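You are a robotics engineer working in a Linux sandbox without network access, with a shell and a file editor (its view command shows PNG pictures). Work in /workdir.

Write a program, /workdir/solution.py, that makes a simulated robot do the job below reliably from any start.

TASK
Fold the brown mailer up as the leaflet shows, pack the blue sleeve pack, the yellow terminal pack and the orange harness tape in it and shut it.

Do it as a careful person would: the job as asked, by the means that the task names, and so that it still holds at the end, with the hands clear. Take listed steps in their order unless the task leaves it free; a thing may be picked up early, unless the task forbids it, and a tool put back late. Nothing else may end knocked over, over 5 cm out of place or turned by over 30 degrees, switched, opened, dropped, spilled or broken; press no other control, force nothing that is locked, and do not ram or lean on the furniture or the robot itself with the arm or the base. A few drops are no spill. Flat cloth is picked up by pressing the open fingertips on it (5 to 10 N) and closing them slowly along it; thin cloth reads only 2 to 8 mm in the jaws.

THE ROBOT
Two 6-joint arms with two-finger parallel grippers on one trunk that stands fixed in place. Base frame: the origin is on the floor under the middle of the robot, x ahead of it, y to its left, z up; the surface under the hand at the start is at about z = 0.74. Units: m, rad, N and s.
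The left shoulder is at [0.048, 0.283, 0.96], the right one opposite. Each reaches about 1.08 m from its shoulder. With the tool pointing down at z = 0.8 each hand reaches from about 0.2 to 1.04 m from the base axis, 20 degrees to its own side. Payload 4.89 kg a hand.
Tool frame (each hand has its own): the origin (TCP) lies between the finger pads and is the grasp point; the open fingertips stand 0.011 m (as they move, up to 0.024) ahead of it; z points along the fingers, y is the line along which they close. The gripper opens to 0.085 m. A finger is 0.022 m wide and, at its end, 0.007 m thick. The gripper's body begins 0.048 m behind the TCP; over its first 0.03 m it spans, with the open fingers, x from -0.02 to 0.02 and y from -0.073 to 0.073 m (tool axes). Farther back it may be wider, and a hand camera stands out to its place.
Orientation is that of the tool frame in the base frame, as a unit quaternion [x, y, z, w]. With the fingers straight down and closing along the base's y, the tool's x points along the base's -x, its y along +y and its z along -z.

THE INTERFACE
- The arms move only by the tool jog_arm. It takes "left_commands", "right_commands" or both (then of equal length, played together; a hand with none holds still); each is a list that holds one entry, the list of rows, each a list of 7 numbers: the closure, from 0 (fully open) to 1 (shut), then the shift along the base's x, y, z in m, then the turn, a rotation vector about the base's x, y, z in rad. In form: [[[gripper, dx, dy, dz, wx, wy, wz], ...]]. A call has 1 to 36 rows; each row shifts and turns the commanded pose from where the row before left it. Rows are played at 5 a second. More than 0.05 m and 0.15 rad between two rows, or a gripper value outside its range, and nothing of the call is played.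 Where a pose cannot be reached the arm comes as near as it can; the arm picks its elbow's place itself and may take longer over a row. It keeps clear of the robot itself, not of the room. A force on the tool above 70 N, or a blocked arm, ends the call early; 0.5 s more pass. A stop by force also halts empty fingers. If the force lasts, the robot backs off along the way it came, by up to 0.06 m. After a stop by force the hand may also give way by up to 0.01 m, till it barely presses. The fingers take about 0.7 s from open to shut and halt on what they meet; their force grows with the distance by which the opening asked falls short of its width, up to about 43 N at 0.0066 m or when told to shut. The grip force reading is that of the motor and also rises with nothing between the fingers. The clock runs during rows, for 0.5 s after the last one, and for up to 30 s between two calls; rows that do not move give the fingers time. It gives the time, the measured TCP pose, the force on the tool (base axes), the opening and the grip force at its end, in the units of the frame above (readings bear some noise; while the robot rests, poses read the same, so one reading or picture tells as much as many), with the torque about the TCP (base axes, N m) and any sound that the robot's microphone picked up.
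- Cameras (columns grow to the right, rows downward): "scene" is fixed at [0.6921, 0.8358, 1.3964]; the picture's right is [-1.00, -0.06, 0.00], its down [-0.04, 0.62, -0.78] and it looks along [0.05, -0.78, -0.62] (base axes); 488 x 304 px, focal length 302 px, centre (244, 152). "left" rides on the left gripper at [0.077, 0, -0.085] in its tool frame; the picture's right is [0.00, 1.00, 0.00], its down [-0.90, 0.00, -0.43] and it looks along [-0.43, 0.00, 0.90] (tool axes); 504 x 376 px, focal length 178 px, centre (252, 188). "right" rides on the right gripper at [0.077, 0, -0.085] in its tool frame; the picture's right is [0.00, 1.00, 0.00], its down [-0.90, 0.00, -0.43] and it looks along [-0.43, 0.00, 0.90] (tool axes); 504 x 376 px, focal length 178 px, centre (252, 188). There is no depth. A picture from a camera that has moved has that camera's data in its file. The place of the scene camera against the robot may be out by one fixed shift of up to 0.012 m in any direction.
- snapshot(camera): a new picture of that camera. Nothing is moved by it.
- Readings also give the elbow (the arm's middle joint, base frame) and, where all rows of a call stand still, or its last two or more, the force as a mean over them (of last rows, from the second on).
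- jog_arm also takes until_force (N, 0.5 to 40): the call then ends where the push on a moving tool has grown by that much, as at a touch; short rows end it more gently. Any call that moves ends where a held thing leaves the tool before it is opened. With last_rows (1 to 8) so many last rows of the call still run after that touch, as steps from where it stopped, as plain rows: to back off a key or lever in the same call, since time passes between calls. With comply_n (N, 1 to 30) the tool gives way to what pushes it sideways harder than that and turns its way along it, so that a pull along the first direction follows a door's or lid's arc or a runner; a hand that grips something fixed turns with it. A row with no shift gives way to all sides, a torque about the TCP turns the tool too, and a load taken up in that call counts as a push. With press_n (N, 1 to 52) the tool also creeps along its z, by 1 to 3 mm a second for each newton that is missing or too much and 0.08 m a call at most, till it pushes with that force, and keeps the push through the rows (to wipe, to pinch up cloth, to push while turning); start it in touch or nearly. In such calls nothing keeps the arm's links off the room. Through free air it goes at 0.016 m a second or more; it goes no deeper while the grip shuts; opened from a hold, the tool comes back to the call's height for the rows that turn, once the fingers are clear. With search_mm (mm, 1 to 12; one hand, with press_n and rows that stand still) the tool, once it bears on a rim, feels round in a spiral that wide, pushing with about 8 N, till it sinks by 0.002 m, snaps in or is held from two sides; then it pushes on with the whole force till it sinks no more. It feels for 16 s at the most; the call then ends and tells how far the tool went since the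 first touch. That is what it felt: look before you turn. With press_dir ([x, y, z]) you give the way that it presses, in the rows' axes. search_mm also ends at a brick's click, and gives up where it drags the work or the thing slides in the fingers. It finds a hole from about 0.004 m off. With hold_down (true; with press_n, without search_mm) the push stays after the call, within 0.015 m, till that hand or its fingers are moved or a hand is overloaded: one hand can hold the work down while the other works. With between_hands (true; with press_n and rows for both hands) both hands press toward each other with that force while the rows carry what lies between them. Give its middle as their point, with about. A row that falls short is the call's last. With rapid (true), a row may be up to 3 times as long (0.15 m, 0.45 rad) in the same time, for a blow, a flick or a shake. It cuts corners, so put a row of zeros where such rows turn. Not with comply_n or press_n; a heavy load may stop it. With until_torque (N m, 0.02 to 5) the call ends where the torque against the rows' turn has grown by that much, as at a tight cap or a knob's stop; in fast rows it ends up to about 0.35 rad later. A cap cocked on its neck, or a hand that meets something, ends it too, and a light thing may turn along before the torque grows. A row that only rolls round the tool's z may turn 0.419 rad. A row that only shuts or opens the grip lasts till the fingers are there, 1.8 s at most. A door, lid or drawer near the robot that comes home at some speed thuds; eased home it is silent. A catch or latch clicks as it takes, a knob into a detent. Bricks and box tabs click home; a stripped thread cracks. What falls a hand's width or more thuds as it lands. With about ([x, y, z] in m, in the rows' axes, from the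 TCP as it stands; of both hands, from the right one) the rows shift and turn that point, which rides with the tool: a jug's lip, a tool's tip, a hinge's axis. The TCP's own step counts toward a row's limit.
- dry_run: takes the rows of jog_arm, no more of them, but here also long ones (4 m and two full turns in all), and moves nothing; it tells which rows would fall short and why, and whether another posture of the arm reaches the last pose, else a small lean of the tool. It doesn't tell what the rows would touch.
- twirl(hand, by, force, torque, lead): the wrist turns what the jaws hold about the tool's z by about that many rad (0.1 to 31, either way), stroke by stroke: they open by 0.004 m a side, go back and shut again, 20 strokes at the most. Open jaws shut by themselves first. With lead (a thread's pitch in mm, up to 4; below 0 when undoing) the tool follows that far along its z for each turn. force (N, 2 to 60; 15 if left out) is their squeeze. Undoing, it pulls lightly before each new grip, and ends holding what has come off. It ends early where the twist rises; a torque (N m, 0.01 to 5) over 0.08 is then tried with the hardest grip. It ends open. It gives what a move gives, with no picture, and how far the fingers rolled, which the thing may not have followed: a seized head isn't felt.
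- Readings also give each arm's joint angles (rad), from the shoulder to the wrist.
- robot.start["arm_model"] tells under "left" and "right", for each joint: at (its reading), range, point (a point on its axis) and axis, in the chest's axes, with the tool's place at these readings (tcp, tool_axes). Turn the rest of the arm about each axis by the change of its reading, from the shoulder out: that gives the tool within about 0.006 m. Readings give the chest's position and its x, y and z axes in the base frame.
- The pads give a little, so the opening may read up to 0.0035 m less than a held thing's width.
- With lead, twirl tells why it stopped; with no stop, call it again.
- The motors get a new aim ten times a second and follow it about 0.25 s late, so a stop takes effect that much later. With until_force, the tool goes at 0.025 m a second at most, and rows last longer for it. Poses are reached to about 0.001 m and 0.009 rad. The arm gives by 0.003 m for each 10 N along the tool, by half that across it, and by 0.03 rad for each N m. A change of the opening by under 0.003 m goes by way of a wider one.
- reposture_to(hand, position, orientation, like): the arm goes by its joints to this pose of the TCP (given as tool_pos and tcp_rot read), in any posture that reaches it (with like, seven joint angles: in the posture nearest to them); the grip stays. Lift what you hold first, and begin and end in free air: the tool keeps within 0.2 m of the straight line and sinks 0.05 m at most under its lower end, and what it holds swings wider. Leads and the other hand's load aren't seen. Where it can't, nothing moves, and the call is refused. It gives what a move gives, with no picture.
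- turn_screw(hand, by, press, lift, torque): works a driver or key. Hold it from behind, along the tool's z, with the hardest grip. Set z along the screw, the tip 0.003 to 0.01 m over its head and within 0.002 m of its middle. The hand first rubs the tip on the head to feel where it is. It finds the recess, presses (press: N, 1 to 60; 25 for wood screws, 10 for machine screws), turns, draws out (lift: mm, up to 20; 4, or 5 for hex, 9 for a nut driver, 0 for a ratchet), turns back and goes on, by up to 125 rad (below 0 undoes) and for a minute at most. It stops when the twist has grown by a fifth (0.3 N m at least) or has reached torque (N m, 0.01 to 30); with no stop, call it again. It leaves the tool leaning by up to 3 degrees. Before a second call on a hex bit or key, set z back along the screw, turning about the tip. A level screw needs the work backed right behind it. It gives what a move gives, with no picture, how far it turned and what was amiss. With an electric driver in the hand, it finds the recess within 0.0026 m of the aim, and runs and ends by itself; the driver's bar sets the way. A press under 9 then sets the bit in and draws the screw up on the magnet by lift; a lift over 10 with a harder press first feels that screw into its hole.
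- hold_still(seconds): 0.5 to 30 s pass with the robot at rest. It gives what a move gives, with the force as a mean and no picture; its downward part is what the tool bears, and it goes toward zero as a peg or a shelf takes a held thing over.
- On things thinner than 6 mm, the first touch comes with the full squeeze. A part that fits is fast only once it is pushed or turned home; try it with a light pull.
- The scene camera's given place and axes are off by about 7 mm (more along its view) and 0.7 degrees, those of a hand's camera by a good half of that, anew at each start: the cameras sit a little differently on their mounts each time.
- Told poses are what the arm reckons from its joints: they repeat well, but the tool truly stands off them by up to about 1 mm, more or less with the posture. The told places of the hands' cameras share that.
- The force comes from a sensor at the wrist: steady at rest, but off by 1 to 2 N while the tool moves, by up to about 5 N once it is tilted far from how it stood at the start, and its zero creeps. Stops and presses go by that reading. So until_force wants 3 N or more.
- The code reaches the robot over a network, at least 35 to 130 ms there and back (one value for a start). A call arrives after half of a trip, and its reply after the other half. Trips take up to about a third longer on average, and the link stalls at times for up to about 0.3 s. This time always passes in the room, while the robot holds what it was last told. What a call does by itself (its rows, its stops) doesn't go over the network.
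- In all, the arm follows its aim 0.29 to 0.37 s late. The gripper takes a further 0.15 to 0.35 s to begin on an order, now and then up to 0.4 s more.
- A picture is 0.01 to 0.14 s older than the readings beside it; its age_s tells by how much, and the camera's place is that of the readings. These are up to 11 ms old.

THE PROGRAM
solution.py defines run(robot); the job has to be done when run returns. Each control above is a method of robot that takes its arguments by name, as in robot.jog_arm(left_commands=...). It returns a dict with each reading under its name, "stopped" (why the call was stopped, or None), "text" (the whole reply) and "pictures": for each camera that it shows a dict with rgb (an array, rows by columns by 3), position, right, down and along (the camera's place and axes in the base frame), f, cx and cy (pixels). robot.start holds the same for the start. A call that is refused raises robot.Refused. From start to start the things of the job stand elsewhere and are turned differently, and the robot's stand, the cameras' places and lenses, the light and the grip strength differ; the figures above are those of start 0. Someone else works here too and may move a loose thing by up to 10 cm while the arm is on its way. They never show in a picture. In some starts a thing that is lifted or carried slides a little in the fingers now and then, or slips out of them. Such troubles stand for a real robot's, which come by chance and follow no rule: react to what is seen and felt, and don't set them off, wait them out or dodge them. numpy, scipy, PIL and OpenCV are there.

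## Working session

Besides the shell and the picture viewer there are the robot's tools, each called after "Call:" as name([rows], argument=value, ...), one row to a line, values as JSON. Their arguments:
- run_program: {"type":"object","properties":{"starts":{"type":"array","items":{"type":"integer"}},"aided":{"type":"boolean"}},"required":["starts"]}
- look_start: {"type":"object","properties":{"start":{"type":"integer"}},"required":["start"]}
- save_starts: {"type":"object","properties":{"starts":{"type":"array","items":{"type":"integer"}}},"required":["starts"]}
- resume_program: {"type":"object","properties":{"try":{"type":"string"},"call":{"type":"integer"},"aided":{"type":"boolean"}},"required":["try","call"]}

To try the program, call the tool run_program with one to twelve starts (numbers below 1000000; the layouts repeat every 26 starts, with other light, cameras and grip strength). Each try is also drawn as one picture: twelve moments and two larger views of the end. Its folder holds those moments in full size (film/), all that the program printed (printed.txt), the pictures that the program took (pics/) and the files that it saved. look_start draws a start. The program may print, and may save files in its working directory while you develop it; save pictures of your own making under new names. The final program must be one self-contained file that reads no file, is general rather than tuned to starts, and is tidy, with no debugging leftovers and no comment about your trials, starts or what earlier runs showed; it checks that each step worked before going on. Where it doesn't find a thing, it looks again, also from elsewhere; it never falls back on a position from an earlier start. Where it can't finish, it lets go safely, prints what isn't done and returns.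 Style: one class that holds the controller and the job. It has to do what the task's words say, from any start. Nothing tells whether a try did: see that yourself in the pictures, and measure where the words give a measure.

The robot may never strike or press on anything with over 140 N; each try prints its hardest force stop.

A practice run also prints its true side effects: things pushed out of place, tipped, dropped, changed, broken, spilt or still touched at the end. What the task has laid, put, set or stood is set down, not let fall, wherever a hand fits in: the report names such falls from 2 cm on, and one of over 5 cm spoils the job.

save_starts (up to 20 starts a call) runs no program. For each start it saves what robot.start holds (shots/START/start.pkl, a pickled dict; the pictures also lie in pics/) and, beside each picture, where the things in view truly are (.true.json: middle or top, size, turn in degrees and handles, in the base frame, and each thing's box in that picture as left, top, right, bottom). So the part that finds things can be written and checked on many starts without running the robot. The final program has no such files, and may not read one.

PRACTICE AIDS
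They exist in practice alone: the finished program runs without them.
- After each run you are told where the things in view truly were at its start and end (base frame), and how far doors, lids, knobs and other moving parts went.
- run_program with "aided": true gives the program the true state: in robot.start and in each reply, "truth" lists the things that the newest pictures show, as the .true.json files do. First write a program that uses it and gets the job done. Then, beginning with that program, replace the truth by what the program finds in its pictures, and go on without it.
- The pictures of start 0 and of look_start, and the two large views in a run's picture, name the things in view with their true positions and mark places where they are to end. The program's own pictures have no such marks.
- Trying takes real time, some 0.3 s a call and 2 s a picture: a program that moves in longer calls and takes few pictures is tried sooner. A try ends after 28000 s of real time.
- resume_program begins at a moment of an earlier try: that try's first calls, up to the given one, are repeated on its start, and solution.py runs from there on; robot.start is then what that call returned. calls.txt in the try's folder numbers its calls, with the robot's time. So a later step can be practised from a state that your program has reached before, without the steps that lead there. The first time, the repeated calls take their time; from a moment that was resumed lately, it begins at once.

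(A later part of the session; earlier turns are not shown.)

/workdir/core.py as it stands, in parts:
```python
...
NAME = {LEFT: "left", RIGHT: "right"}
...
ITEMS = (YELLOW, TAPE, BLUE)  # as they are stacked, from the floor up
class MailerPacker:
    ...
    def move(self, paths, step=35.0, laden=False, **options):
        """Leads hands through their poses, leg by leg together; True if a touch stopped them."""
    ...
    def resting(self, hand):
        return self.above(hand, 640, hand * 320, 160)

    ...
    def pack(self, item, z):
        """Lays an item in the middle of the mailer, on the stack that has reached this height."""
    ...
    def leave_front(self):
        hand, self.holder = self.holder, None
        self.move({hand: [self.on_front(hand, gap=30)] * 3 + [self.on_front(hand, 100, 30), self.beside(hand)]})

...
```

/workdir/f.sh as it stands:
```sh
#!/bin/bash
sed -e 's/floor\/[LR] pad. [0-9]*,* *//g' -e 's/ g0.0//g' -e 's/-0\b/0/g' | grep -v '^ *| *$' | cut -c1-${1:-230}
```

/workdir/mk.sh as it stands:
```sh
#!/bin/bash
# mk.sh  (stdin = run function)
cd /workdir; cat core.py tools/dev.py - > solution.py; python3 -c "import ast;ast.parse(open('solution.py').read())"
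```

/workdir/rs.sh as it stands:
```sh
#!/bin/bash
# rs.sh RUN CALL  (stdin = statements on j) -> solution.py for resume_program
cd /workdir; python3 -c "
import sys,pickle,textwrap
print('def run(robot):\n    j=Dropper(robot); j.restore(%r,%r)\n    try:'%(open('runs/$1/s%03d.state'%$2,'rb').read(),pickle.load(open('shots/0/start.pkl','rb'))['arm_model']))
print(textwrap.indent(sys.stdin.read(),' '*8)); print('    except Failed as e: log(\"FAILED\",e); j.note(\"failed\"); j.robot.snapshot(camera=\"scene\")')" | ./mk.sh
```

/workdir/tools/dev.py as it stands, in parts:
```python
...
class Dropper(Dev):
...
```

View /workdir/runs/041_start73/film.png

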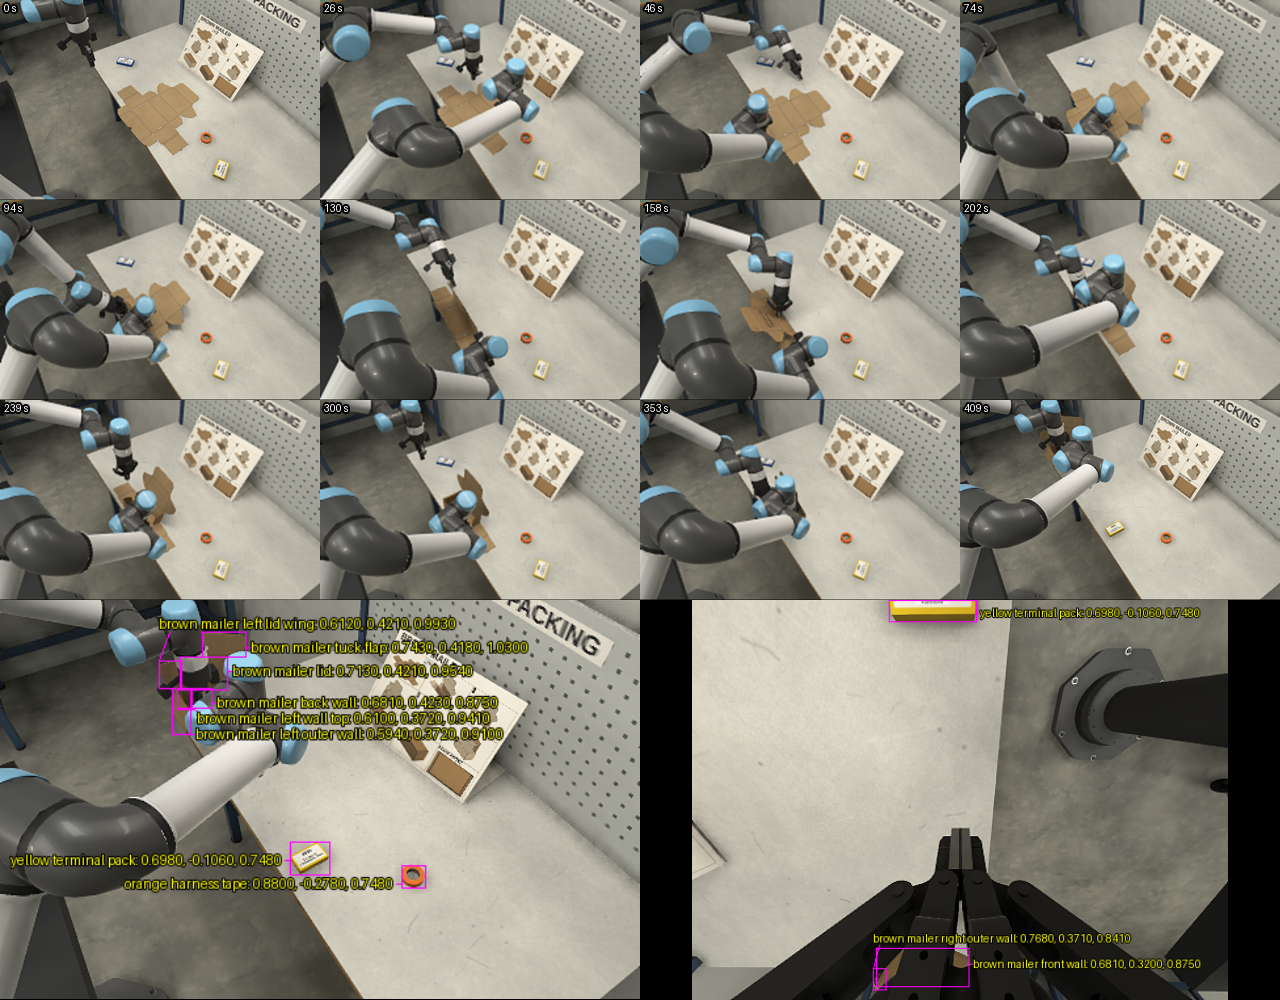

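```bash
cd /workdir && ./rs.sh 036_start73 133 <<'E'
j.leave_front(); j.move({h:[j.resting(h)] for h in NAME})
Dropper.drops=dict(y=125,o=50,b=110)
for n,i in enumerate(ITEMS): j.pack(i,3+16*n)
E
```

```text
(no output)
```

Call:
resume_program(try="036_start73", call=133, aided=true)

```text
start 73: the program ran to its end; ended at 794 s after 203 calls; force stops 0; side effects: kit tape was dropped, not set down; orange harness tape was let fall 8 cm into its place; picture: runs/042_start73/film.png
truly, at the start (base frame, m): brown mailer middle [0.717, -0.024, 0.741], turned -84.0 degrees; blue sleeve pack middle [0.796, 0.4, 0.748], turned 132.0 degrees; brown mailer inside top [0.721, -0.023, 0.743], turned -84.0 degrees; yellow terminal pack middle [0.835, -0.436, 0.748], turned -148.0 degrees; orange harness tape middle [0.88, -0.278, 0.748], turned 21.0 degrees; brown mailer left front ear middle [0.62, 0.079, 0.741], turned to -0.0 degrees (shut 90.0, open 0.0); brown mailer left inner wall middle [0.694, 0.181, 0.741], turned to -0.0 degrees (shut 90.0, open 0.0); brown mailer left wall top middle [0.699, 0.143, 0.741], turned to -0.0 degrees (shut 90.0, open 0.0); brown mailer left outer wall middle [0.703, 0.104, 0.741], turned to -0.0 degrees (shut 90.0, open 0.0); brown mailer front wall middle [0.631, -0.034, 0.741], turned to -0.0 degrees (shut 90.0, open 0.0); brown mailer left back ear middle [0.79, 0.098, 0.741], turned to 0.0 degrees (shut 90.0, open 0.0)
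truly, at the end (base frame, m): brown mailer middle [0.691, -0.044, 0.741], turned -88.0 degrees; blue sleeve pack middle [0.687, -0.041, 0.767], turned 92.0 degrees; brown mailer inside top [0.695, -0.044, 0.743], turned -88.0 degrees; yellow terminal pack middle [0.697, -0.001, 0.751], turned 176.0 degrees; orange harness tape middle [0.694, -0.053, 0.751], turned 22.0 degrees; brown mailer right lid wing middle [0.748, -0.15, 0.862], turned to 0.2 degrees (shut 90.0, open 0.0); brown mailer right wall top middle [0.694, -0.134, 0.813], turned to 89.5 degrees (shut 90.0, open 0.0); brown mailer right front ear middle [0.665, -0.135, 0.776], turned to 89.4 degrees (shut 90.0, open 0.0); brown mailer right outer wall middle [0.694, -0.138, 0.777], turned to 89.6 degrees (shut 90.0, open 0.0); brown mailer right inner wall middle [0.694, -0.13, 0.778], turned to 89.9 degrees (shut 90.0, open 0.0); brown mailer left lid wing middle [0.741, 0.066, 0.862], turned to 1.3 degrees (shut 90.0, open 0.0); brown mailer tuck flap middle [0.748, -0.042, 0.944], turned to 0.8 degrees (shut 90.0, open 0.0); brown mailer left wall top middle [0.688, 0.046, 0.813], turned to 86.0 degrees (shut 90.0, open 0.0); brown mailer lid middle [0.745, -0.042, 0.862], turned to -1.5 degrees (shut 90.0, open 0.0); brown mailer front wall middle [0.639, -0.046, 0.777], turned to 89.0 degrees (shut 90.0, open 0.0); brown mailer left front ear middle [0.659, 0.045, 0.776], turned to 89.5 degrees (shut 90.0, open 0.0)
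truly, parts that move: brown mailer left front ear turns from 90 (shut) to 0 (open) degrees: -0 at the start, -0 to 89.6 on the way, 89.5 at the end; brown mailer left inner wall turns from 90 (shut) to 0 (open) degrees: -0 at the start, -0 to 93.4 on the way, 93.4 at the end; brown mailer left wall top turns from 90 (shut) to 0 (open) degrees: -0 at the start, -0 to 92.4 on the way, 86 at the end; brown mailer left outer wall turns from 90 (shut) to 0 (open) degrees: -0 at the start, -0 to 89.6 on the way, 89.6 at the end; brown mailer front wall turns from 90 (shut) to 0 (open) degrees: -0 at the start, -0 to 89.9 on the way, 89 at the end; brown mailer left back ear turns from 90 (shut) to 0 (open) degrees: 0 at the start, 0 to 0 on the way, 0 at the end; brown mailer back wall turns from 90 (shut) to 0 (open) degrees: 90.7 at the start, 89.4 to 90.7 on the way, 89.4 at the end; brown mailer left lid wing turns from 90 (shut) to 0 (open) degrees: 1.3 at the start, 1.3 to 1.3 on the way, 1.3 at the end
```

```bash
cd /workdir && ls && cat runs/042_start73/log.txt | ./f.sh 200 | tail -120
```

```text
cmp.py
core.py
core_v1.py
core_v2.py
core_v3.py
core_v4.py
core_v5.py
f.sh
final.sh
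final_v1.py
full.sh
g.sh
mk.sh
pics
rs.sh
runs
shots
solution.py
start0
sum.sh
t1.py
t10.py
t11.py
t12.py
t2.py
t3.py
t4.py
t5.py
t6.py
t7.py
t8.py
t9.py
tools
v
verify.py
       b(109,400,8 -48deg t0) y(148,-436,8 32deg t0) o(193,-278,8 21deg t0)
[9] gripped: L(-47,320,159 F0,0,0) R(150,-436,5 g50.0 F1,0,1) bw=91 fw=90 low=90 lwt=92 riw=90 row=90 | d 0.4,2.8,0.0 
       b(109,400,8 -48deg t0) y(149,-436,10 32deg t0) o(193,-278,8 21deg t0)
[14] relocated 1.01: L(-36,71,150 F0,1,0) R(-16,-291,36 g50.0 F2,0,1) bw=91 fw=90 low=90 lwt=92 riw=90 row=90 | d -1.3,2.2,0.9 
[18] dropped 125: L(-43,320,160 F0,0,0) R(-8,-124,93 g60.5 F2,-1,2) bw=91 fw=90 liw=87 lwt=92 rfe=90 riw=90 row=90 rwt=90 | d -1.2,2.2,-1.0 
       b(114,398,8 -49deg t0) y(-9,-124,8 0deg t0) o(187,-282,8 20deg t0)
[22] relocated 1.04: L(-50,318,160 F0,0,0) R(-37,59,150 F1,-1,1) bw=91 fw=90 lfe=90 liw=87 low=90 lwt=92 rwt=90 | d -1.6,1.6,0.4 
[23] packed 0: L(-50,318,160 F0,0,0) R(-47,-321,160 F2,0,1) lfe=90 liw=87 low=90 lwt=92 rfe=90 riw=90 row=90 rwt=90 | d -1.8,1.4,0.3 
       b(105,399,8 -48deg t0) y(-7,-125,8 1deg t0) o(192,-278,8 21deg t0)
[27] overview yellow terminal pack [ 681.9 -124.2    1.2] 0.73: L(-10,219,320 F0,0,0) R(-8,-221,321 F1,-1,0) fw=90 liw=87 low=90 lwt=92 riw=90 row=90 rwt=90 | d -1.7,1.4,0.2 
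   >> 29 stopped in row 20 (right hand): touch
[29] drag from: L(-10,219,320 F0,0,0) R(-6,-140,19 F-1,0,5) bw=91 fw=90 liw=87 low=90 lwt=92 riw=90 row=90 rwt=90 | d -1.6,1.5,0.3 
       b(105,399,8 -48deg t0) y(-7,-125,8 1deg t0) o(192,-278,8 21deg t0)
[30] drag to: L(-10,219,320 F0,0,0) R(-6,-219,18 F-1,2,7) bw=91 fw=90 liw=87 lwt=92 riw=90 row=90 rwt=90 | d -1.6,1.5,0.2 
       b(105,399,8 -48deg t0) y(-6,-204,8 0deg t0) o(192,-278,8 21deg t0)
[36] overview yellow terminal pack [ 683.4 -204.5   -1.2] 0.95: L(-10,219,320 F0,0,0) R(-8,-222,320 F0,-1,0) fw=90 liw=87 low=90 lwt=92 riw=90 row=90 rwt=90 | d -1.7,1.4,0.2 
[39] hover yellow terminal pack [ 682.6 -202.5   0.2] 1.00: L(-50,318,160 F1,0,0) R(-5,-206,69 g85.0 F1,0,2) bw=91 fw=90 lwt=92 rfe=90 riw=90 row=90 rwt=90 | d -1.6,1.5,0.2 
       b(105,399,8 -48deg t0) y(-6,-204,8 0deg t0) o(192,-278,8 21deg t0)
[42] gripped: L(-50,318,160 F0,0,0) R(-5,-204,6 g50.0 F1,0,0) bw=91 fw=90 low=90 lwt=92 rfe=90 riw=90 row=90 rwt=90 | d -1.6,1.5,0.3 
       b(105,399,8 -48deg t0) y(-6,-204,11 0deg t0) o(192,-278,8 21deg t0)
[47] relocated 1.00: L(-33,72,149 F0,0,0) R(-16,-289,35 g50.0 F1,0,0) bw=91 fw=90 liw=87 low=90 lwt=92 row=90 rwt=90 | d -1.3,2.2,-1.0 
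[50] low: L(-43,319,159 F0,0,0) R(0,0,23 g50.0 F1,0,1) bw=91 fw=90 liw=87 low=90 lwt=92 rfe=90 riw=90 row=90 rwt=90 | d -1.3,2.2,-1.0 
       b(114,398,8 -49deg t0) y(-1,0,28 0deg t0) o(187,-282,8 20deg t0)
[51] down: L(-43,319,159 F0,0,0) R(0,0,6 g50.0 F1,1,2) bw=91 fw=90 liw=87 low=90 lwt=92 rfe=90 riw=90 row=90 rwt=90 | d -1.3,2.2,-1.0 
       b(114,398,8 -49deg t0) y(-1,0,11 0deg t0) o(187,-282,8 20deg t0)
[52] let go: L(-43,319,159 F0,0,0) R(1,1,7 g56.3 F2,0,1) bw=91 fw=90 liw=87 low=90 lwt=92 rfe=90 riw=90 row=90 rwt=90 | d -1.3,2.2,-1.0 
       b(114,398,8 -49deg t0) y(-1,0,11 0deg t0) o(187,-282,8 20deg t0)
[57] relocated 1.03: L(-50,318,159 F0,0,0) R(-36,58,150 F1,-1,0) bw=91 fw=90 lfe=90 liw=87 low=90 lwt=92 rwt=90 | d -1.3,1.4,0.3 
[58] packed 1407: L(-50,318,159 F0,0,0) R(-46,-322,160 F0,-1,1) lfe=90 liw=87 low=90 lwt=92 rfe=90 riw=90 row=90 rwt=90 | d -1.5,1.1,0.3 
       b(106,399,8 -48deg t0) y(-1,-1,11 1deg t0) o(193,-279,8 21deg t0)
[58] lies [0.5 0.5]: L(-50,318,159 F0,0,0) R(-46,-322,160 F0,-1,1) lfe=90 liw=87 low=90 lwt=92 rfe=90 riw=90 row=90 rwt=90 | d -1.5,1.1,0.3 
[61] hover orange harness tape [ 880.  -278.3  -79.8] 1.00: L(-50,318,160 F0,0,1) R(196,-280,69 g85.0 F1,0,1) bw=91 fw=90 liw=87 low=90 lwt=92 riw=90 row=90 | d -1.3,1.3,0.3 
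       b(106,399,8 -48deg t0) y(-1,-1,11 1deg t0) o(193,-279,8 21deg t0)
[64] gripped: L(-50,318,160 F0,0,0) R(193,-279,5 g52.8 F1,1,1) bw=91 fw=90 liw=87 low=90 lwt=92 riw=90 row=90 | d -1.3,1.3,0.3 
       b(106,399,8 -48deg t0) y(-1,-1,11 1deg t0) o(192,-279,11 21deg t0)
[69] relocated 0.99: L(-34,72,149 F0,1,1) R(-15,-290,36 g52.8 F2,0,1) bw=91 fw=90 low=90 lwt=92 riw=90 row=90 | d -1.4,2.2,0.9 
[73] dropped 50: L(-42,320,159 F0,0,1) R(-8,-49,93 g64.4 F2,0,2) bw=91 fw=90 liw=87 low=90 lwt=92 riw=90 row=90 rwt=90 | d -1.4,2.2,0.9 
       b(114,398,8 -49deg t0) y(-1,0,11 0deg t0) o(-8,-51,19 14deg t18)
[77] relocated 1.00: L(-49,318,159 F0,0,1) R(-37,59,151 F1,0,1) bw=91 fw=90 lfe=90 liw=87 low=90 lwt=92 rwt=90 | d -1.5,1.6,0.3 
[78] packed 1854: L(-49,318,159 F0,0,1) R(-47,-322,159 F1,0,1) lfe=90 liw=87 low=90 lwt=92 rfe=90 riw=90 row=90 rwt=90 | d -1.8,1.3,0.3 
       b(105,399,8 -48deg t0) y(-1,0,11 1deg t0) o(-8,-52,19 15deg t18)
[78] lies [ -8.3 -53. ]: L(-49,318,159 F0,0,1) R(-47,-322,159 F1,0,1) lfe=90 liw=87 low=90 lwt=92 rfe=90 riw=90 row=90 rwt=90 | d -1.8,1.3,0.3 
[80] side held: L(-12,91,55 F1,1,4) R(-47,-322,159 F1,-1,1) bw=91 fw=90 lfe=90 liw=88 low=90 lwt=92 riw=90 rwt=90 | d -1.4,-6.6,0.5 
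   >> 82 stopped in row 20 (right hand): touch
[82] drag from: L(-12,91,40 F1,0,3) R(-6,-39,20 F1,1,3) bw=91 fw=90 lfe=90 liw=88 low=90 lwt=92 rfe=90 riw=90 row=90 rwt=90 | d -1.2,-6.9,0.6 
       b(105,399,8 -48deg t0) y(-1,-8,11 1deg t0) o(-8,-60,11 16deg t0)
[83] drag to: L(-12,91,40 F1,2,3) R(2,13,20 F0,-3,7) bw=91 fw=90 lfe=90 liw=88 low=90 lwt=92 riw=90 row=90 rwt=90 | d -1.0,-6.3,0.3 
       b(105,399,8 -48deg t0) y(6,35,11 -5deg t0) o(0,-36,11 21deg t0)
[90] relocated 1.05: L(-49,327,160 F0,0,0) R(-36,68,151 F1,0,0) bw=91 fw=90 lfe=90 liw=88 low=90 lwt=91 riw=90 | d -1.5,1.5,0.4 
[91] packed 1729: L(-49,327,160 F0,0,1) R(-49,-314,160 F0,0,0) lfe=90 liw=88 low=90 lwt=91 rfe=90 riw=90 row=90 | d -1.5,1.3,0.3 
       b(107,407,8 -48deg t0) y(6,42,11 -5deg t0) o(0,-28,11 21deg t0)
[91] lies [ -1.7 -26.5]: L(-49,327,160 F0,0,1) R(-49,-314,160 F0,0,0) lfe=90 liw=88 low=90 lwt=91 rfe=90 riw=90 row=90 | d -1.5,1.3,0.3 
[93] side held: L(-12,91,53 F2,1,3) R(-48,-314,160 F1,0,1) bw=91 fw=90 lfe=90 liw=89 low=90 lwt=91 rfe=90 riw=90 | d 0.8,-6.8,0.8 
   >> 95 stopped in row 20 (right hand): touch
[95] drag from: L(-12,91,39 F1,1,3) R(-1,-13,20 F1,1,3) bw=91 fw=90 lfe=90 liw=89 low=90 lwt=91 rfe=90 riw=90 row=90 | d -1.0,-7.0,0.8 
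       b(107,407,8 -48deg t0) y(6,34,11 -4deg t0) o(1,-37,11 21deg t0)
[96] drag to: L(-12,92,39 F2,2,4) R(1,12,20 F0,-4,9) bw=91 fw=90 lfe=90 liw=89 low=90 lwt=91 rfe=90 riw=90 row=90 | d 0.4,-6.4,0.7 
       b(107,407,8 -48deg t0) y(7,35,11 -5deg t0) o(3,-17,11 21deg t0)
[103] relocated 1.03: L(-48,335,160 F0,0,0) R(-35,68,149 F1,-1,1) bw=91 fw=90 lfe=90 liw=89 low=90 lwt=91 riw=90 | d -1.3,1.4,0.3 
[104] packed 1696: L(-48,335,160 F0,0,1) R(-53,-305,160 F1,1,1) lfe=90 liw=89 low=90 lwt=91 rfe=90 riw=90 row=90 | d -1.0,1.3,0.4 
       b(108,414,8 -48deg t0) y(6,43,11 -5deg t0) o(2,-9,11 21deg t0)
[104] lies [0.1 -8.8]: L(-48,335,160 F0,0,1) R(-53,-305,160 F1,1,1) lfe=90 liw=89 low=90 lwt=91 rfe=90 riw=90 row=90 | d -1.0,1.3,0.4 
[107] hover blue sleeve pack [796.9 397.9 -48.3] 0.98: L(110,415,71 g85.0 F0,0,1) R(-53,-305,160 F1,0,0) bw=91 fw=90 liw=89 low=90 lwt=91 rfe=90 riw=90 row=90 | d -1.2,1.4,0.3 
       b(108,414,8 -48deg t0) y(6,43,11 -5deg t0) o(2,-9,11 21deg t0)
[110] gripped: L(110,413,8 g51.1 F0,0,0) R(-53,-305,160 F1,0,1) fw=90 lfe=90 liw=89 low=90 lwt=91 rfe=90 riw=90 row=90 | d -1.1,1.4,0.3 
       b(108,414,11 -48deg t0) y(6,43,11 -5deg t0) o(2,-9,11 21deg t0)
[115] relocated 1.01: L(-13,288,38 g51.1 F0,0,0) R(-34,-72,150 F1,0,1) bw=91 fw=90 low=90 lwt=91 riw=90 row=90 rwt=90 | d -1.8,0.8,0.9 
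[119] dropped 110: L(-26,110,94 g62.3 F0,0,1) R(-49,-308,160 F1,0,0) bw=91 fw=90 liw=89 low=90 lwt=91 rfe=90 riw=90 rwt=90 | d -1.8,0.8,0.8 
       b(-25,117,48 -89deg t61) y(5,41,11 -5deg t0) o(1,-11,11 21deg t0)
[123] relocated 1.06: L(-35,-59,150 F0,0,1) R(-54,-306,160 F1,0,1) bw=91 fw=90 lwt=91 rfe=90 riw=90 row=90 rwt=90 | d 0.7,0.2,0.1 
[124] packed 0: L(-44,335,159 F0,0,1) R(-54,-306,160 F1,0,1) lfe=90 liw=89 lwt=91 rfe=90 riw=90 row=90 rwt=90 | d 0.5,0.4,0.1 
       b(-22,118,48 -90deg t61) y(7,41,11 -6deg t0) o(2,-11,11 20deg t0)
[128] overview blue sleeve pack [671.3  92.9 -84.6] 0.34: L(-5,234,320 F0,0,0) R(-13,-206,320 F1,-1,0) fw=90 liw=89 low=90 lwt=91 riw=90 row=90 rwt=90 | d 0.5,0.1,0.2 
[132] overview blue sleeve pack [682.2  85.5 -70.4] 0.35: L(-84,415,320 F0,0,0) R(-95,-385,320 F2,0,1) lwt=91 riw=90 row=90 rwt=90 | d 0.5,0.4,0.1 
[136] overview blue sleeve pack [661.5  81.7  82.2] 0.42: L(76,272,320 F-1,1,0) R(67,-247,320 F0,0,0) fw=90 liw=89 low=90 lwt=91 riw=90 row=90 rwt=90 | d 0.5,0.1,0.2 
   >> 138 stopped in row 9 (left hand): touch
[138] drag from: L(-27,110,63 F1,0,3) R(67,-247,320 F1,-1,1) fw=90 liw=91 low=90 lwt=88 riw=90 row=90 rwt=90 | d 1.0,-12.9,0.8 
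       b(-22,113,45 -89deg t53) y(8,30,11 -5deg t0) o(4,-23,11 21deg t0)
[139] drag to: L(-27,189,53 F1,1,3) R(67,-247,320 F0,0,0) fw=90 liw=91 low=90 lwt=88 riw=90 row=90 rwt=90 | d 1.0,-12.9,0.8 
       b(-22,112,45 -89deg t53) y(8,30,11 -5deg t0) o(4,-23,11 21deg t0)
[145] overview blue sleeve pack [671.8  83.8 -84.7] 0.50: L(-5,234,320 F0,1,1) R(-12,-206,320 F1,0,0) fw=90 liw=91 low=90 lwt=88 riw=90 row=90 rwt=90 | d 1.0,-12.9,0.8 
   >> 147 stopped in row 12 (left hand): touch
[147] drag from: L(-16,112,52 F1,1,3) R(-13,-206,320 F1,0,0) bw=91 fw=90 liw=92 low=90 lwt=87 riw=90 rwt=90 | d 1.6,-22.0,1.0 
       b(-22,108,43 -89deg t50) y(8,21,11 -5deg t0) o(4,-32,11 21deg t0)
[148] drag to: L(-17,192,42 F2,0,3) R(-13,-206,320 F1,0,1) bw=91 fw=90 liw=92 low=90 lwt=87 riw=90 rwt=90 | d 1.9,-22.3,1.1 
       b(-21,108,43 -89deg t50) y(8,21,11 -5deg t0) o(4,-32,11 21deg t0)
[154] overview blue sleeve pack [672.4  76.8 -84.9] 0.51: L(-6,233,320 F0,0,1) R(-13,-206,320 F0,0,1) fw=90 liw=92 low=90 lwt=87 riw=90 row=90 rwt=90 | d 1.8,-22.3,1.0 
   >> 156 stopped in row 10 (left hand): touch
[156] drag from: L(-15,104,59 F1,1,3) R(-13,-206,320 F1,0,0) bw=91 fw=90 liw=93 low=90 lwt=86 riw=90 rwt=90 | d 2.3,-26.5,1.3 
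       b(-21,106,43 -89deg t48) y(9,17,11 -5deg t0) o(5,-36,11 21deg t0)
[157] drag to: L(-17,184,47 F2,0,3) R(-13,-206,320 F1,0,1) bw=91 fw=90 liw=93 low=90 lwt=86 riw=90 rwt=90 | d 2.3,-26.5,1.3 
       b(-21,106,43 -89deg t48) y(9,17,11 -5deg t0) o(5,-36,11 21deg t0)
[163] overview blue sleeve pack [672.9  75.2 -84.7] 0.40: L(-6,234,319 F0,0,1) R(-13,-206,320 F1,-1,1) fw=90 liw=93 low=90 lwt=86 riw=90 row=90 rwt=90 | d 2.3,-26.5,1.3 
   >> 165 stopped in row 11 (left hand): touch
[165] drag from: L(-16,103,57 F2,1,3) R(-13,-206,320 F1,0,0) bw=91 fw=90 liw=93 low=90 lwt=86 riw=90 rwt=90 | d 2.3,-30.5,1.3 
       b(-22,116,8 -89deg t0) y(9,12,11 -4deg t0) o(5,-40,11 21deg t0)
[166] drag to: L(-16,183,46 F2,0,3) R(-13,-206,320 F1,-1,1) bw=91 fw=90 liw=93 low=90 lwt=86 riw=90 rwt=90 | d 2.3,-30.5,1.3 
       b(-22,116,8 -89deg t0) y(9,12,11 -4deg t0) o(5,-40,11 21deg t0)
[172] overview blue sleeve pack [668.5 100.4 -87.8] 0.93: L(-6,234,320 F0,0,0) R(-13,-206,320 F0,0,1) fw=90 liw=93 low=90 lwt=86 riw=90 row=90 rwt=90 | d 2.3,-30.5,1.3 
   >> 174 stopped in row 20 (left hand): touch
[174] drag from: L(-19,129,19 F1,0,4) R(-13,-206,320 F0,0,1) bw=91 fw=90 liw=93 low=90 lwt=86 riw=90 rwt=90 | d 2.3,-30.5,1.3 
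       b(-21,116,8 -89deg t0) y(9,12,11 -4deg t0) o(5,-40,11 21deg t0)
[175] drag to: L(-20,208,19 F2,-1,6) R(-13,-206,320 F1,0,0) bw=91 fw=90 liw=93 low=90 lwt=86 row=90 rwt=90 | d 2.2,-30.5,1.3 
       b(-22,195,8 -89deg t0) y(9,12,11 -4deg t0) o(5,-40,11 21deg t0)
[181] overview blue sleeve pack [666.  180.1 -87.8] 0.97: L(-6,233,319 F0,0,1) R(-13,-206,320 F1,-1,0) fw=90 liw=93 low=90 lwt=86 riw=90 row=90 rwt=90 | d 2.3,-30.5,1.3 
[184] hover blue sleeve pack [664.4 179.  -87.8] 0.98: L(-20,194,72 g85.0 F0,0,1) R(-54,-306,160 F1,0,1) bw=91 fw=90 liw=93 low=90 lwt=86 riw=90 row=90 rwt=90 | d 2.2,-30.5,1.3 
       b(-22,195,8 -89deg t0) y(9,12,11 -4deg t0) o(5,-40,11 21deg t0)
[187] gripped: L(-22,192,7 g51.1 F0,0,1) R(-54,-306,160 F1,0,1) bw=91 fw=90 liw=93 low=90 lwt=86 riw=90 row=90 rwt=90 | d 2.2,-30.5,1.3 
       b(-22,195,10 -89deg t0) y(9,12,11 -4deg t0) o(5,-40,11 21deg t0)
[192] relocated 1.00: L(-8,319,37 g51.1 F0,0,0) R(-39,-39,150 F1,0,1) bw=91 fw=90 liw=93 lwt=86 riw=90 row=90 rwt=90 | d -1.4,0.4,0.2 
[195] low: L(-7,1,57 g51.1 F0,0,1) R(-61,-274,160 F0,-1,1) bw=91 fw=90 liw=93 low=90 lwt=86 l=-3 riw=90 row=90 rwt=90 | d -1.4,0.5,0.3 
       b(-7,3,59 -90deg t6) y(6,42,11 -5deg t0) o(2,-10,11 20deg t0)
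[196] down: L(-7,0,41 g51.1 F-1,0,2) R(-61,-274,160 F0,0,1) bw=90 fw=90 liw=93 low=90 lwt=86 l=-3 riw=90 row=90 rwt=90 | d -1.4,0.5,0.3 t1
       b(-7,3,43 -90deg t5) y(6,42,11 -5deg t1) o(2,-10,12 20deg t1)
[197] let go: L(-7,1,41 g58.1 F0,0,2) R(-61,-274,160 F1,0,1) bw=90 fw=89 liw=93 low=90 lwt=86 l=-3 riw=90 row=90 rwt=90 | d -2.2,0.5,0.1 
       b(-6,3,27 -90deg t0) y(5,42,11 -6deg t0) o(1,-9,11 20deg t0)
[202] relocated 1.11: L(-33,-59,150 F0,0,1) R(-59,-274,160 F1,0,1) bw=89 fw=89 lwt=86 rfe=89 riw=90 row=90 rwt=90 | d 0.6,0.1,0.0 
[203] packed 1366: L(-37,365,160 F0,-1,0) R(-59,-273,160 F1,0,0) fw=89 lfe=90 lwt=86 rfe=89 riw=90 row=90 rwt=90 | d 0.8,0.0,0.1 
       b(-3,3,27 -90deg t0) y(8,43,11 -6deg t0) o(3,-9,11 20deg t0)
[203] lies [-8.2 0.9]: L(-37,365,160 F0,-1,0) R(-59,-273,160 F1,0,0) fw=89 lfe=90 lwt=86 rfe=89 riw=90 row=90 rwt=90 | d 0.8,0.0,0.1 
```

```bash
cd /workdir && cp final_v1.py solution.py && wc core.py final_v1.py && cat final.sh full.sh rs.sh f.sh verify.py && diff core_v5.py core.py
```

```text
  1213   7468  62752 core.py
  1117   7077  58532 final_v1.py
  2330  14545 121284 total
#!/bin/bash
cd /workdir; python3 - <<'P'
import re
s=open('core.py').read()
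s=s.replace('''    def note(self, what):
        pass

''','')
s=''.join(l for l in s.splitlines(True) if not re.match(r'\s*self\.(note\(|last_fit)',l))
open('solution.py','w').write(s); compile(s,'solution.py','exec')
P
./mk.sh <<'E'
def run(robot):
    Dev(robot).work()
E
#!/bin/bash
# rs.sh RUN CALL  (stdin = statements on j) -> solution.py for resume_program
cd /workdir; python3 -c "
import sys,pickle,textwrap
print('def run(robot):\n    j=Dropper(robot); j.restore(%r,%r)\n    try:'%(open('runs/$1/s%03d.state'%$2,'rb').read(),pickle.load(open('shots/0/start.pkl','rb'))['arm_model']))
print(textwrap.indent(sys.stdin.read(),' '*8)); print('    except Failed as e: log(\"FAILED\",e); j.note(\"failed\"); j.robot.snapshot(camera=\"scene\")')" | ./mk.sh
#!/bin/bash
sed -e 's/floor\/[LR] pad. [0-9]*,* *//g' -e 's/ g0.0//g' -e 's/-0\b/0/g' | grep -v '^ *| *$' | cut -c1-${1:-230}
import sys,glob,cv2,numpy as np,json
rows=[]
for d in sorted(glob.glob('runs/%s_start*'%sys.argv[1])):
    P=sorted(glob.glob(d+'/pics/*.png')); t=[]
    for f,c in ((P[-4],(110,290,152,352)),(P[-1],(100,280,152,352))):
        im=cv2.imread(f); j=json.load(open(f[:-3]+'json')); 
        A=np.array([j[k] for k in ('right','down','along')]); v=A@(np.array([.675,0,.79])-j['position']); u,w=int(252+178*v[0]/v[2]),int(188+178*v[1]/v[2])
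        im=cv2.copyMakeBorder(im,200,200,200,200,0); t.append(im[w+100:w+300,u+100:u+300])
    r=np.hstack(t).copy(); cv2.putText(r,d.split('start')[1],(3,15),0,.5,(0,0,255),2); rows.append(r)
while len(rows)%3: rows.append(0*rows[0])
cv2.imwrite('v/a.png',np.vstack([np.hstack(rows[i:i+3]) for i in range(0,len(rows),3)]))
645a646,670
>     def drag(self, hand, start, goal, lean, toward):
>         """Draws a thing along under the shut fingertips, between two spots in the mailer's frame."""
>         def finger(spot, z):
>             x, y = spot + 14 * (goal - start) / np.linalg.norm(goal - start)
>             return self.at(hand, x, hand * y, z, lean, toward)
> 
>         self.move({hand: [self.resting(hand), finger(start, 120), finger(start, 90)]})
>         if self.move({hand: [finger(start, 12)]}, step=4, until_force=4):
>             self.note("drag from")
>             z = self.local(self.aim[hand].tip)[2]
>             self.move({hand: [finger(start, z)] * 4 + [finger(goal, z)]}, step=4, press_n=6, press_dir=DOWN)
>             self.note("drag to")
>         self.move({hand: [self.raised(hand, 120), self.resting(hand)]})
> 
>     def spot(self, place):
>         return self.local(self.placed((0, 0, 0), place))[:2]
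> 
>     def crowded(self, item, grip):
>         """True if the hand's body or its camera would meet the erected mailer in this grip."""
>         body = lattice(np.arange(-40, 41, 10), np.arange(-75, 76, 10), -85)
>         camera = lattice(np.arange(40, 101, 10), np.arange(-25, 26, 10), -85)
>         room = self.room([self.placed(solid, self.box) for solid in (slab(-53, 53, 95), slab(35, 55, 143))])
>         pose = self.on_item(item, *grip)
>         return any(room(tcp(pose) + part @ pose.axes.T).min() < 8 for part in (body, camera))
> 
648c673
<         for _ in range(10):
---
>         for _ in range(12):
650c675,678
<             if grip[1] > 18 or grip[2]:
---
>             if self.crowded(item, grip):
>                 spot = self.spot(grip[0])
>                 self.drag(hand, spot, spot + (0, 80 * hand), 40, 90)
>             elif grip[1] > 18 or grip[2]:
652,659c680,687
<                 continue
<             grip = self.hover(hand, item) and self.grip_for(hand, item, self.places[item.name])
<             if not grip or not self.pick(hand, item, grip):
<                 continue
<             self.carry_in(hand, item, grip[1], z)
<             self.move({hand: [self.raised(hand, 100)]})
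<             if self.in_tray(self.look_into_tray(hand), item, z):
<                 return
---
>             else:
>                 grip = self.hover(hand, item) and self.grip_for(hand, item, self.places[item.name])
>                 if not grip or not self.pick(hand, item, grip):
>                     continue
>                 self.carry_in(hand, item, grip[1], z)
>                 self.move({hand: [self.raised(hand, 100)]})
>                 if self.lies_inside(hand, item, z):
>                     return
668,669c696,697
<         yaw, tilt, x = (-90 * hand, 5 * hand, -6) if item is BLUE else (0, 0, 0)
<         if self.bring(hand, item, [self.on_item(item, *grip(-20, 290, yaw / 2), z=30)], step=25):
---
>         yaw, tilt, lane, x = (-90 * hand, 5 * hand, -25, -6) if item is BLUE else (0, 0, -8, 0)
>         if self.bring(hand, item, [self.on_item(item, *grip(-10, 290, yaw / 2), z=30)], step=25):
671c699
<             stops = (-25, 170, 88), (-25, 0, 88), (x - 4, 0, 76)
---
>             stops = (lane, 170, 88), (lane, 0, 88), (x - 4, 0, 76)
676,677c704,705
<     def look_into_tray(self, hand):
<         self.move({hand: [self.at(hand, -35, 70, 150, roll=-90)]})
---
>     def look_into_tray(self, hand, y=70.0):
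>         self.move({hand: [self.at(hand, -35, stop, 150, roll=-90) for stop in (70, y)]})
682,686c710,728
<     def in_tray(self, views, item, z):
<         grid = self.placed(lattice(np.arange(-48, 49), np.arange(-80, 81), z + 8), self.box)
<         area = max(np.sum(self.tint(view, self.project(view, grid), item)[0] > 0.25) for view in views)
<         self.note("packed %d" % area)
<         return area > 300
---
>     def lies_inside(self, hand, item, z):
>         """True if an item is seen in the mailer. Off the middle it would block a wing or the flap, so it is moved."""
>         stacked = item._replace(solids=[item.solids[0] + (0, 0, z)])
>         for _ in range(3):
>             views = self.look_into_tray(hand, -60)
>             grid = self.placed(lattice(np.arange(-48, 49), np.arange(-80, 81), z + 8), self.box)
>             area = np.sum(self.tint(views[0], self.project(views[0], grid), item)[0] > 0.25)
>             self.note("packed %d" % area)
>             if area < 300:
>                 return False
>             spot = self.spot(self.fit(views, stacked, self.search(views, stacked))[0])
>             self.note("lies %s" % spot)
>             if np.linalg.norm(spot) < (6 if item is YELLOW else 15):
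>                 break
>             hand = LEFT if spot[1] > 0 else RIGHT
>             self.hold_rim(-hand, -12)
>             self.drag(hand, spot, np.zeros(2), UPRIGHT, 180)
>             self.leave_rim(-hand)
>         return True
1054c1096
<     def hold_side(self, hand):
---
>     def hold_rim(self, hand, x):
1056,1057c1098,1099
<         self.move({hand: [self.at(hand, 0, y, z, 45) for y, z in ((170, 110), (91, 95), (91, 84))]})
<         self.bear_down(hand, [self.at(hand, 0, 91, 81, 45)] * 8, 25)
---
>         self.move({hand: [self.at(hand, x, y, z, 45) for y, z in ((170, 110), (91, 95), (91, 84))]})
>         self.bear_down(hand, [self.at(hand, x, 91, 81, 45)] * 8, 25)
1059a1102,1105
>     def leave_rim(self, hand):
>         self.unhold(hand)
>         self.move({hand: [self.shifted(hand, z=40), self.resting(hand)]})
> 
1118c1164
<         self.hold_side(RIGHT)
---
>         self.hold_rim(RIGHT, 0)
1122,1123c1168
<         self.unhold(RIGHT)
<         self.move({RIGHT: [self.shifted(RIGHT, z=40), self.resting(RIGHT)]})
---
>         self.leave_rim(RIGHT)
```

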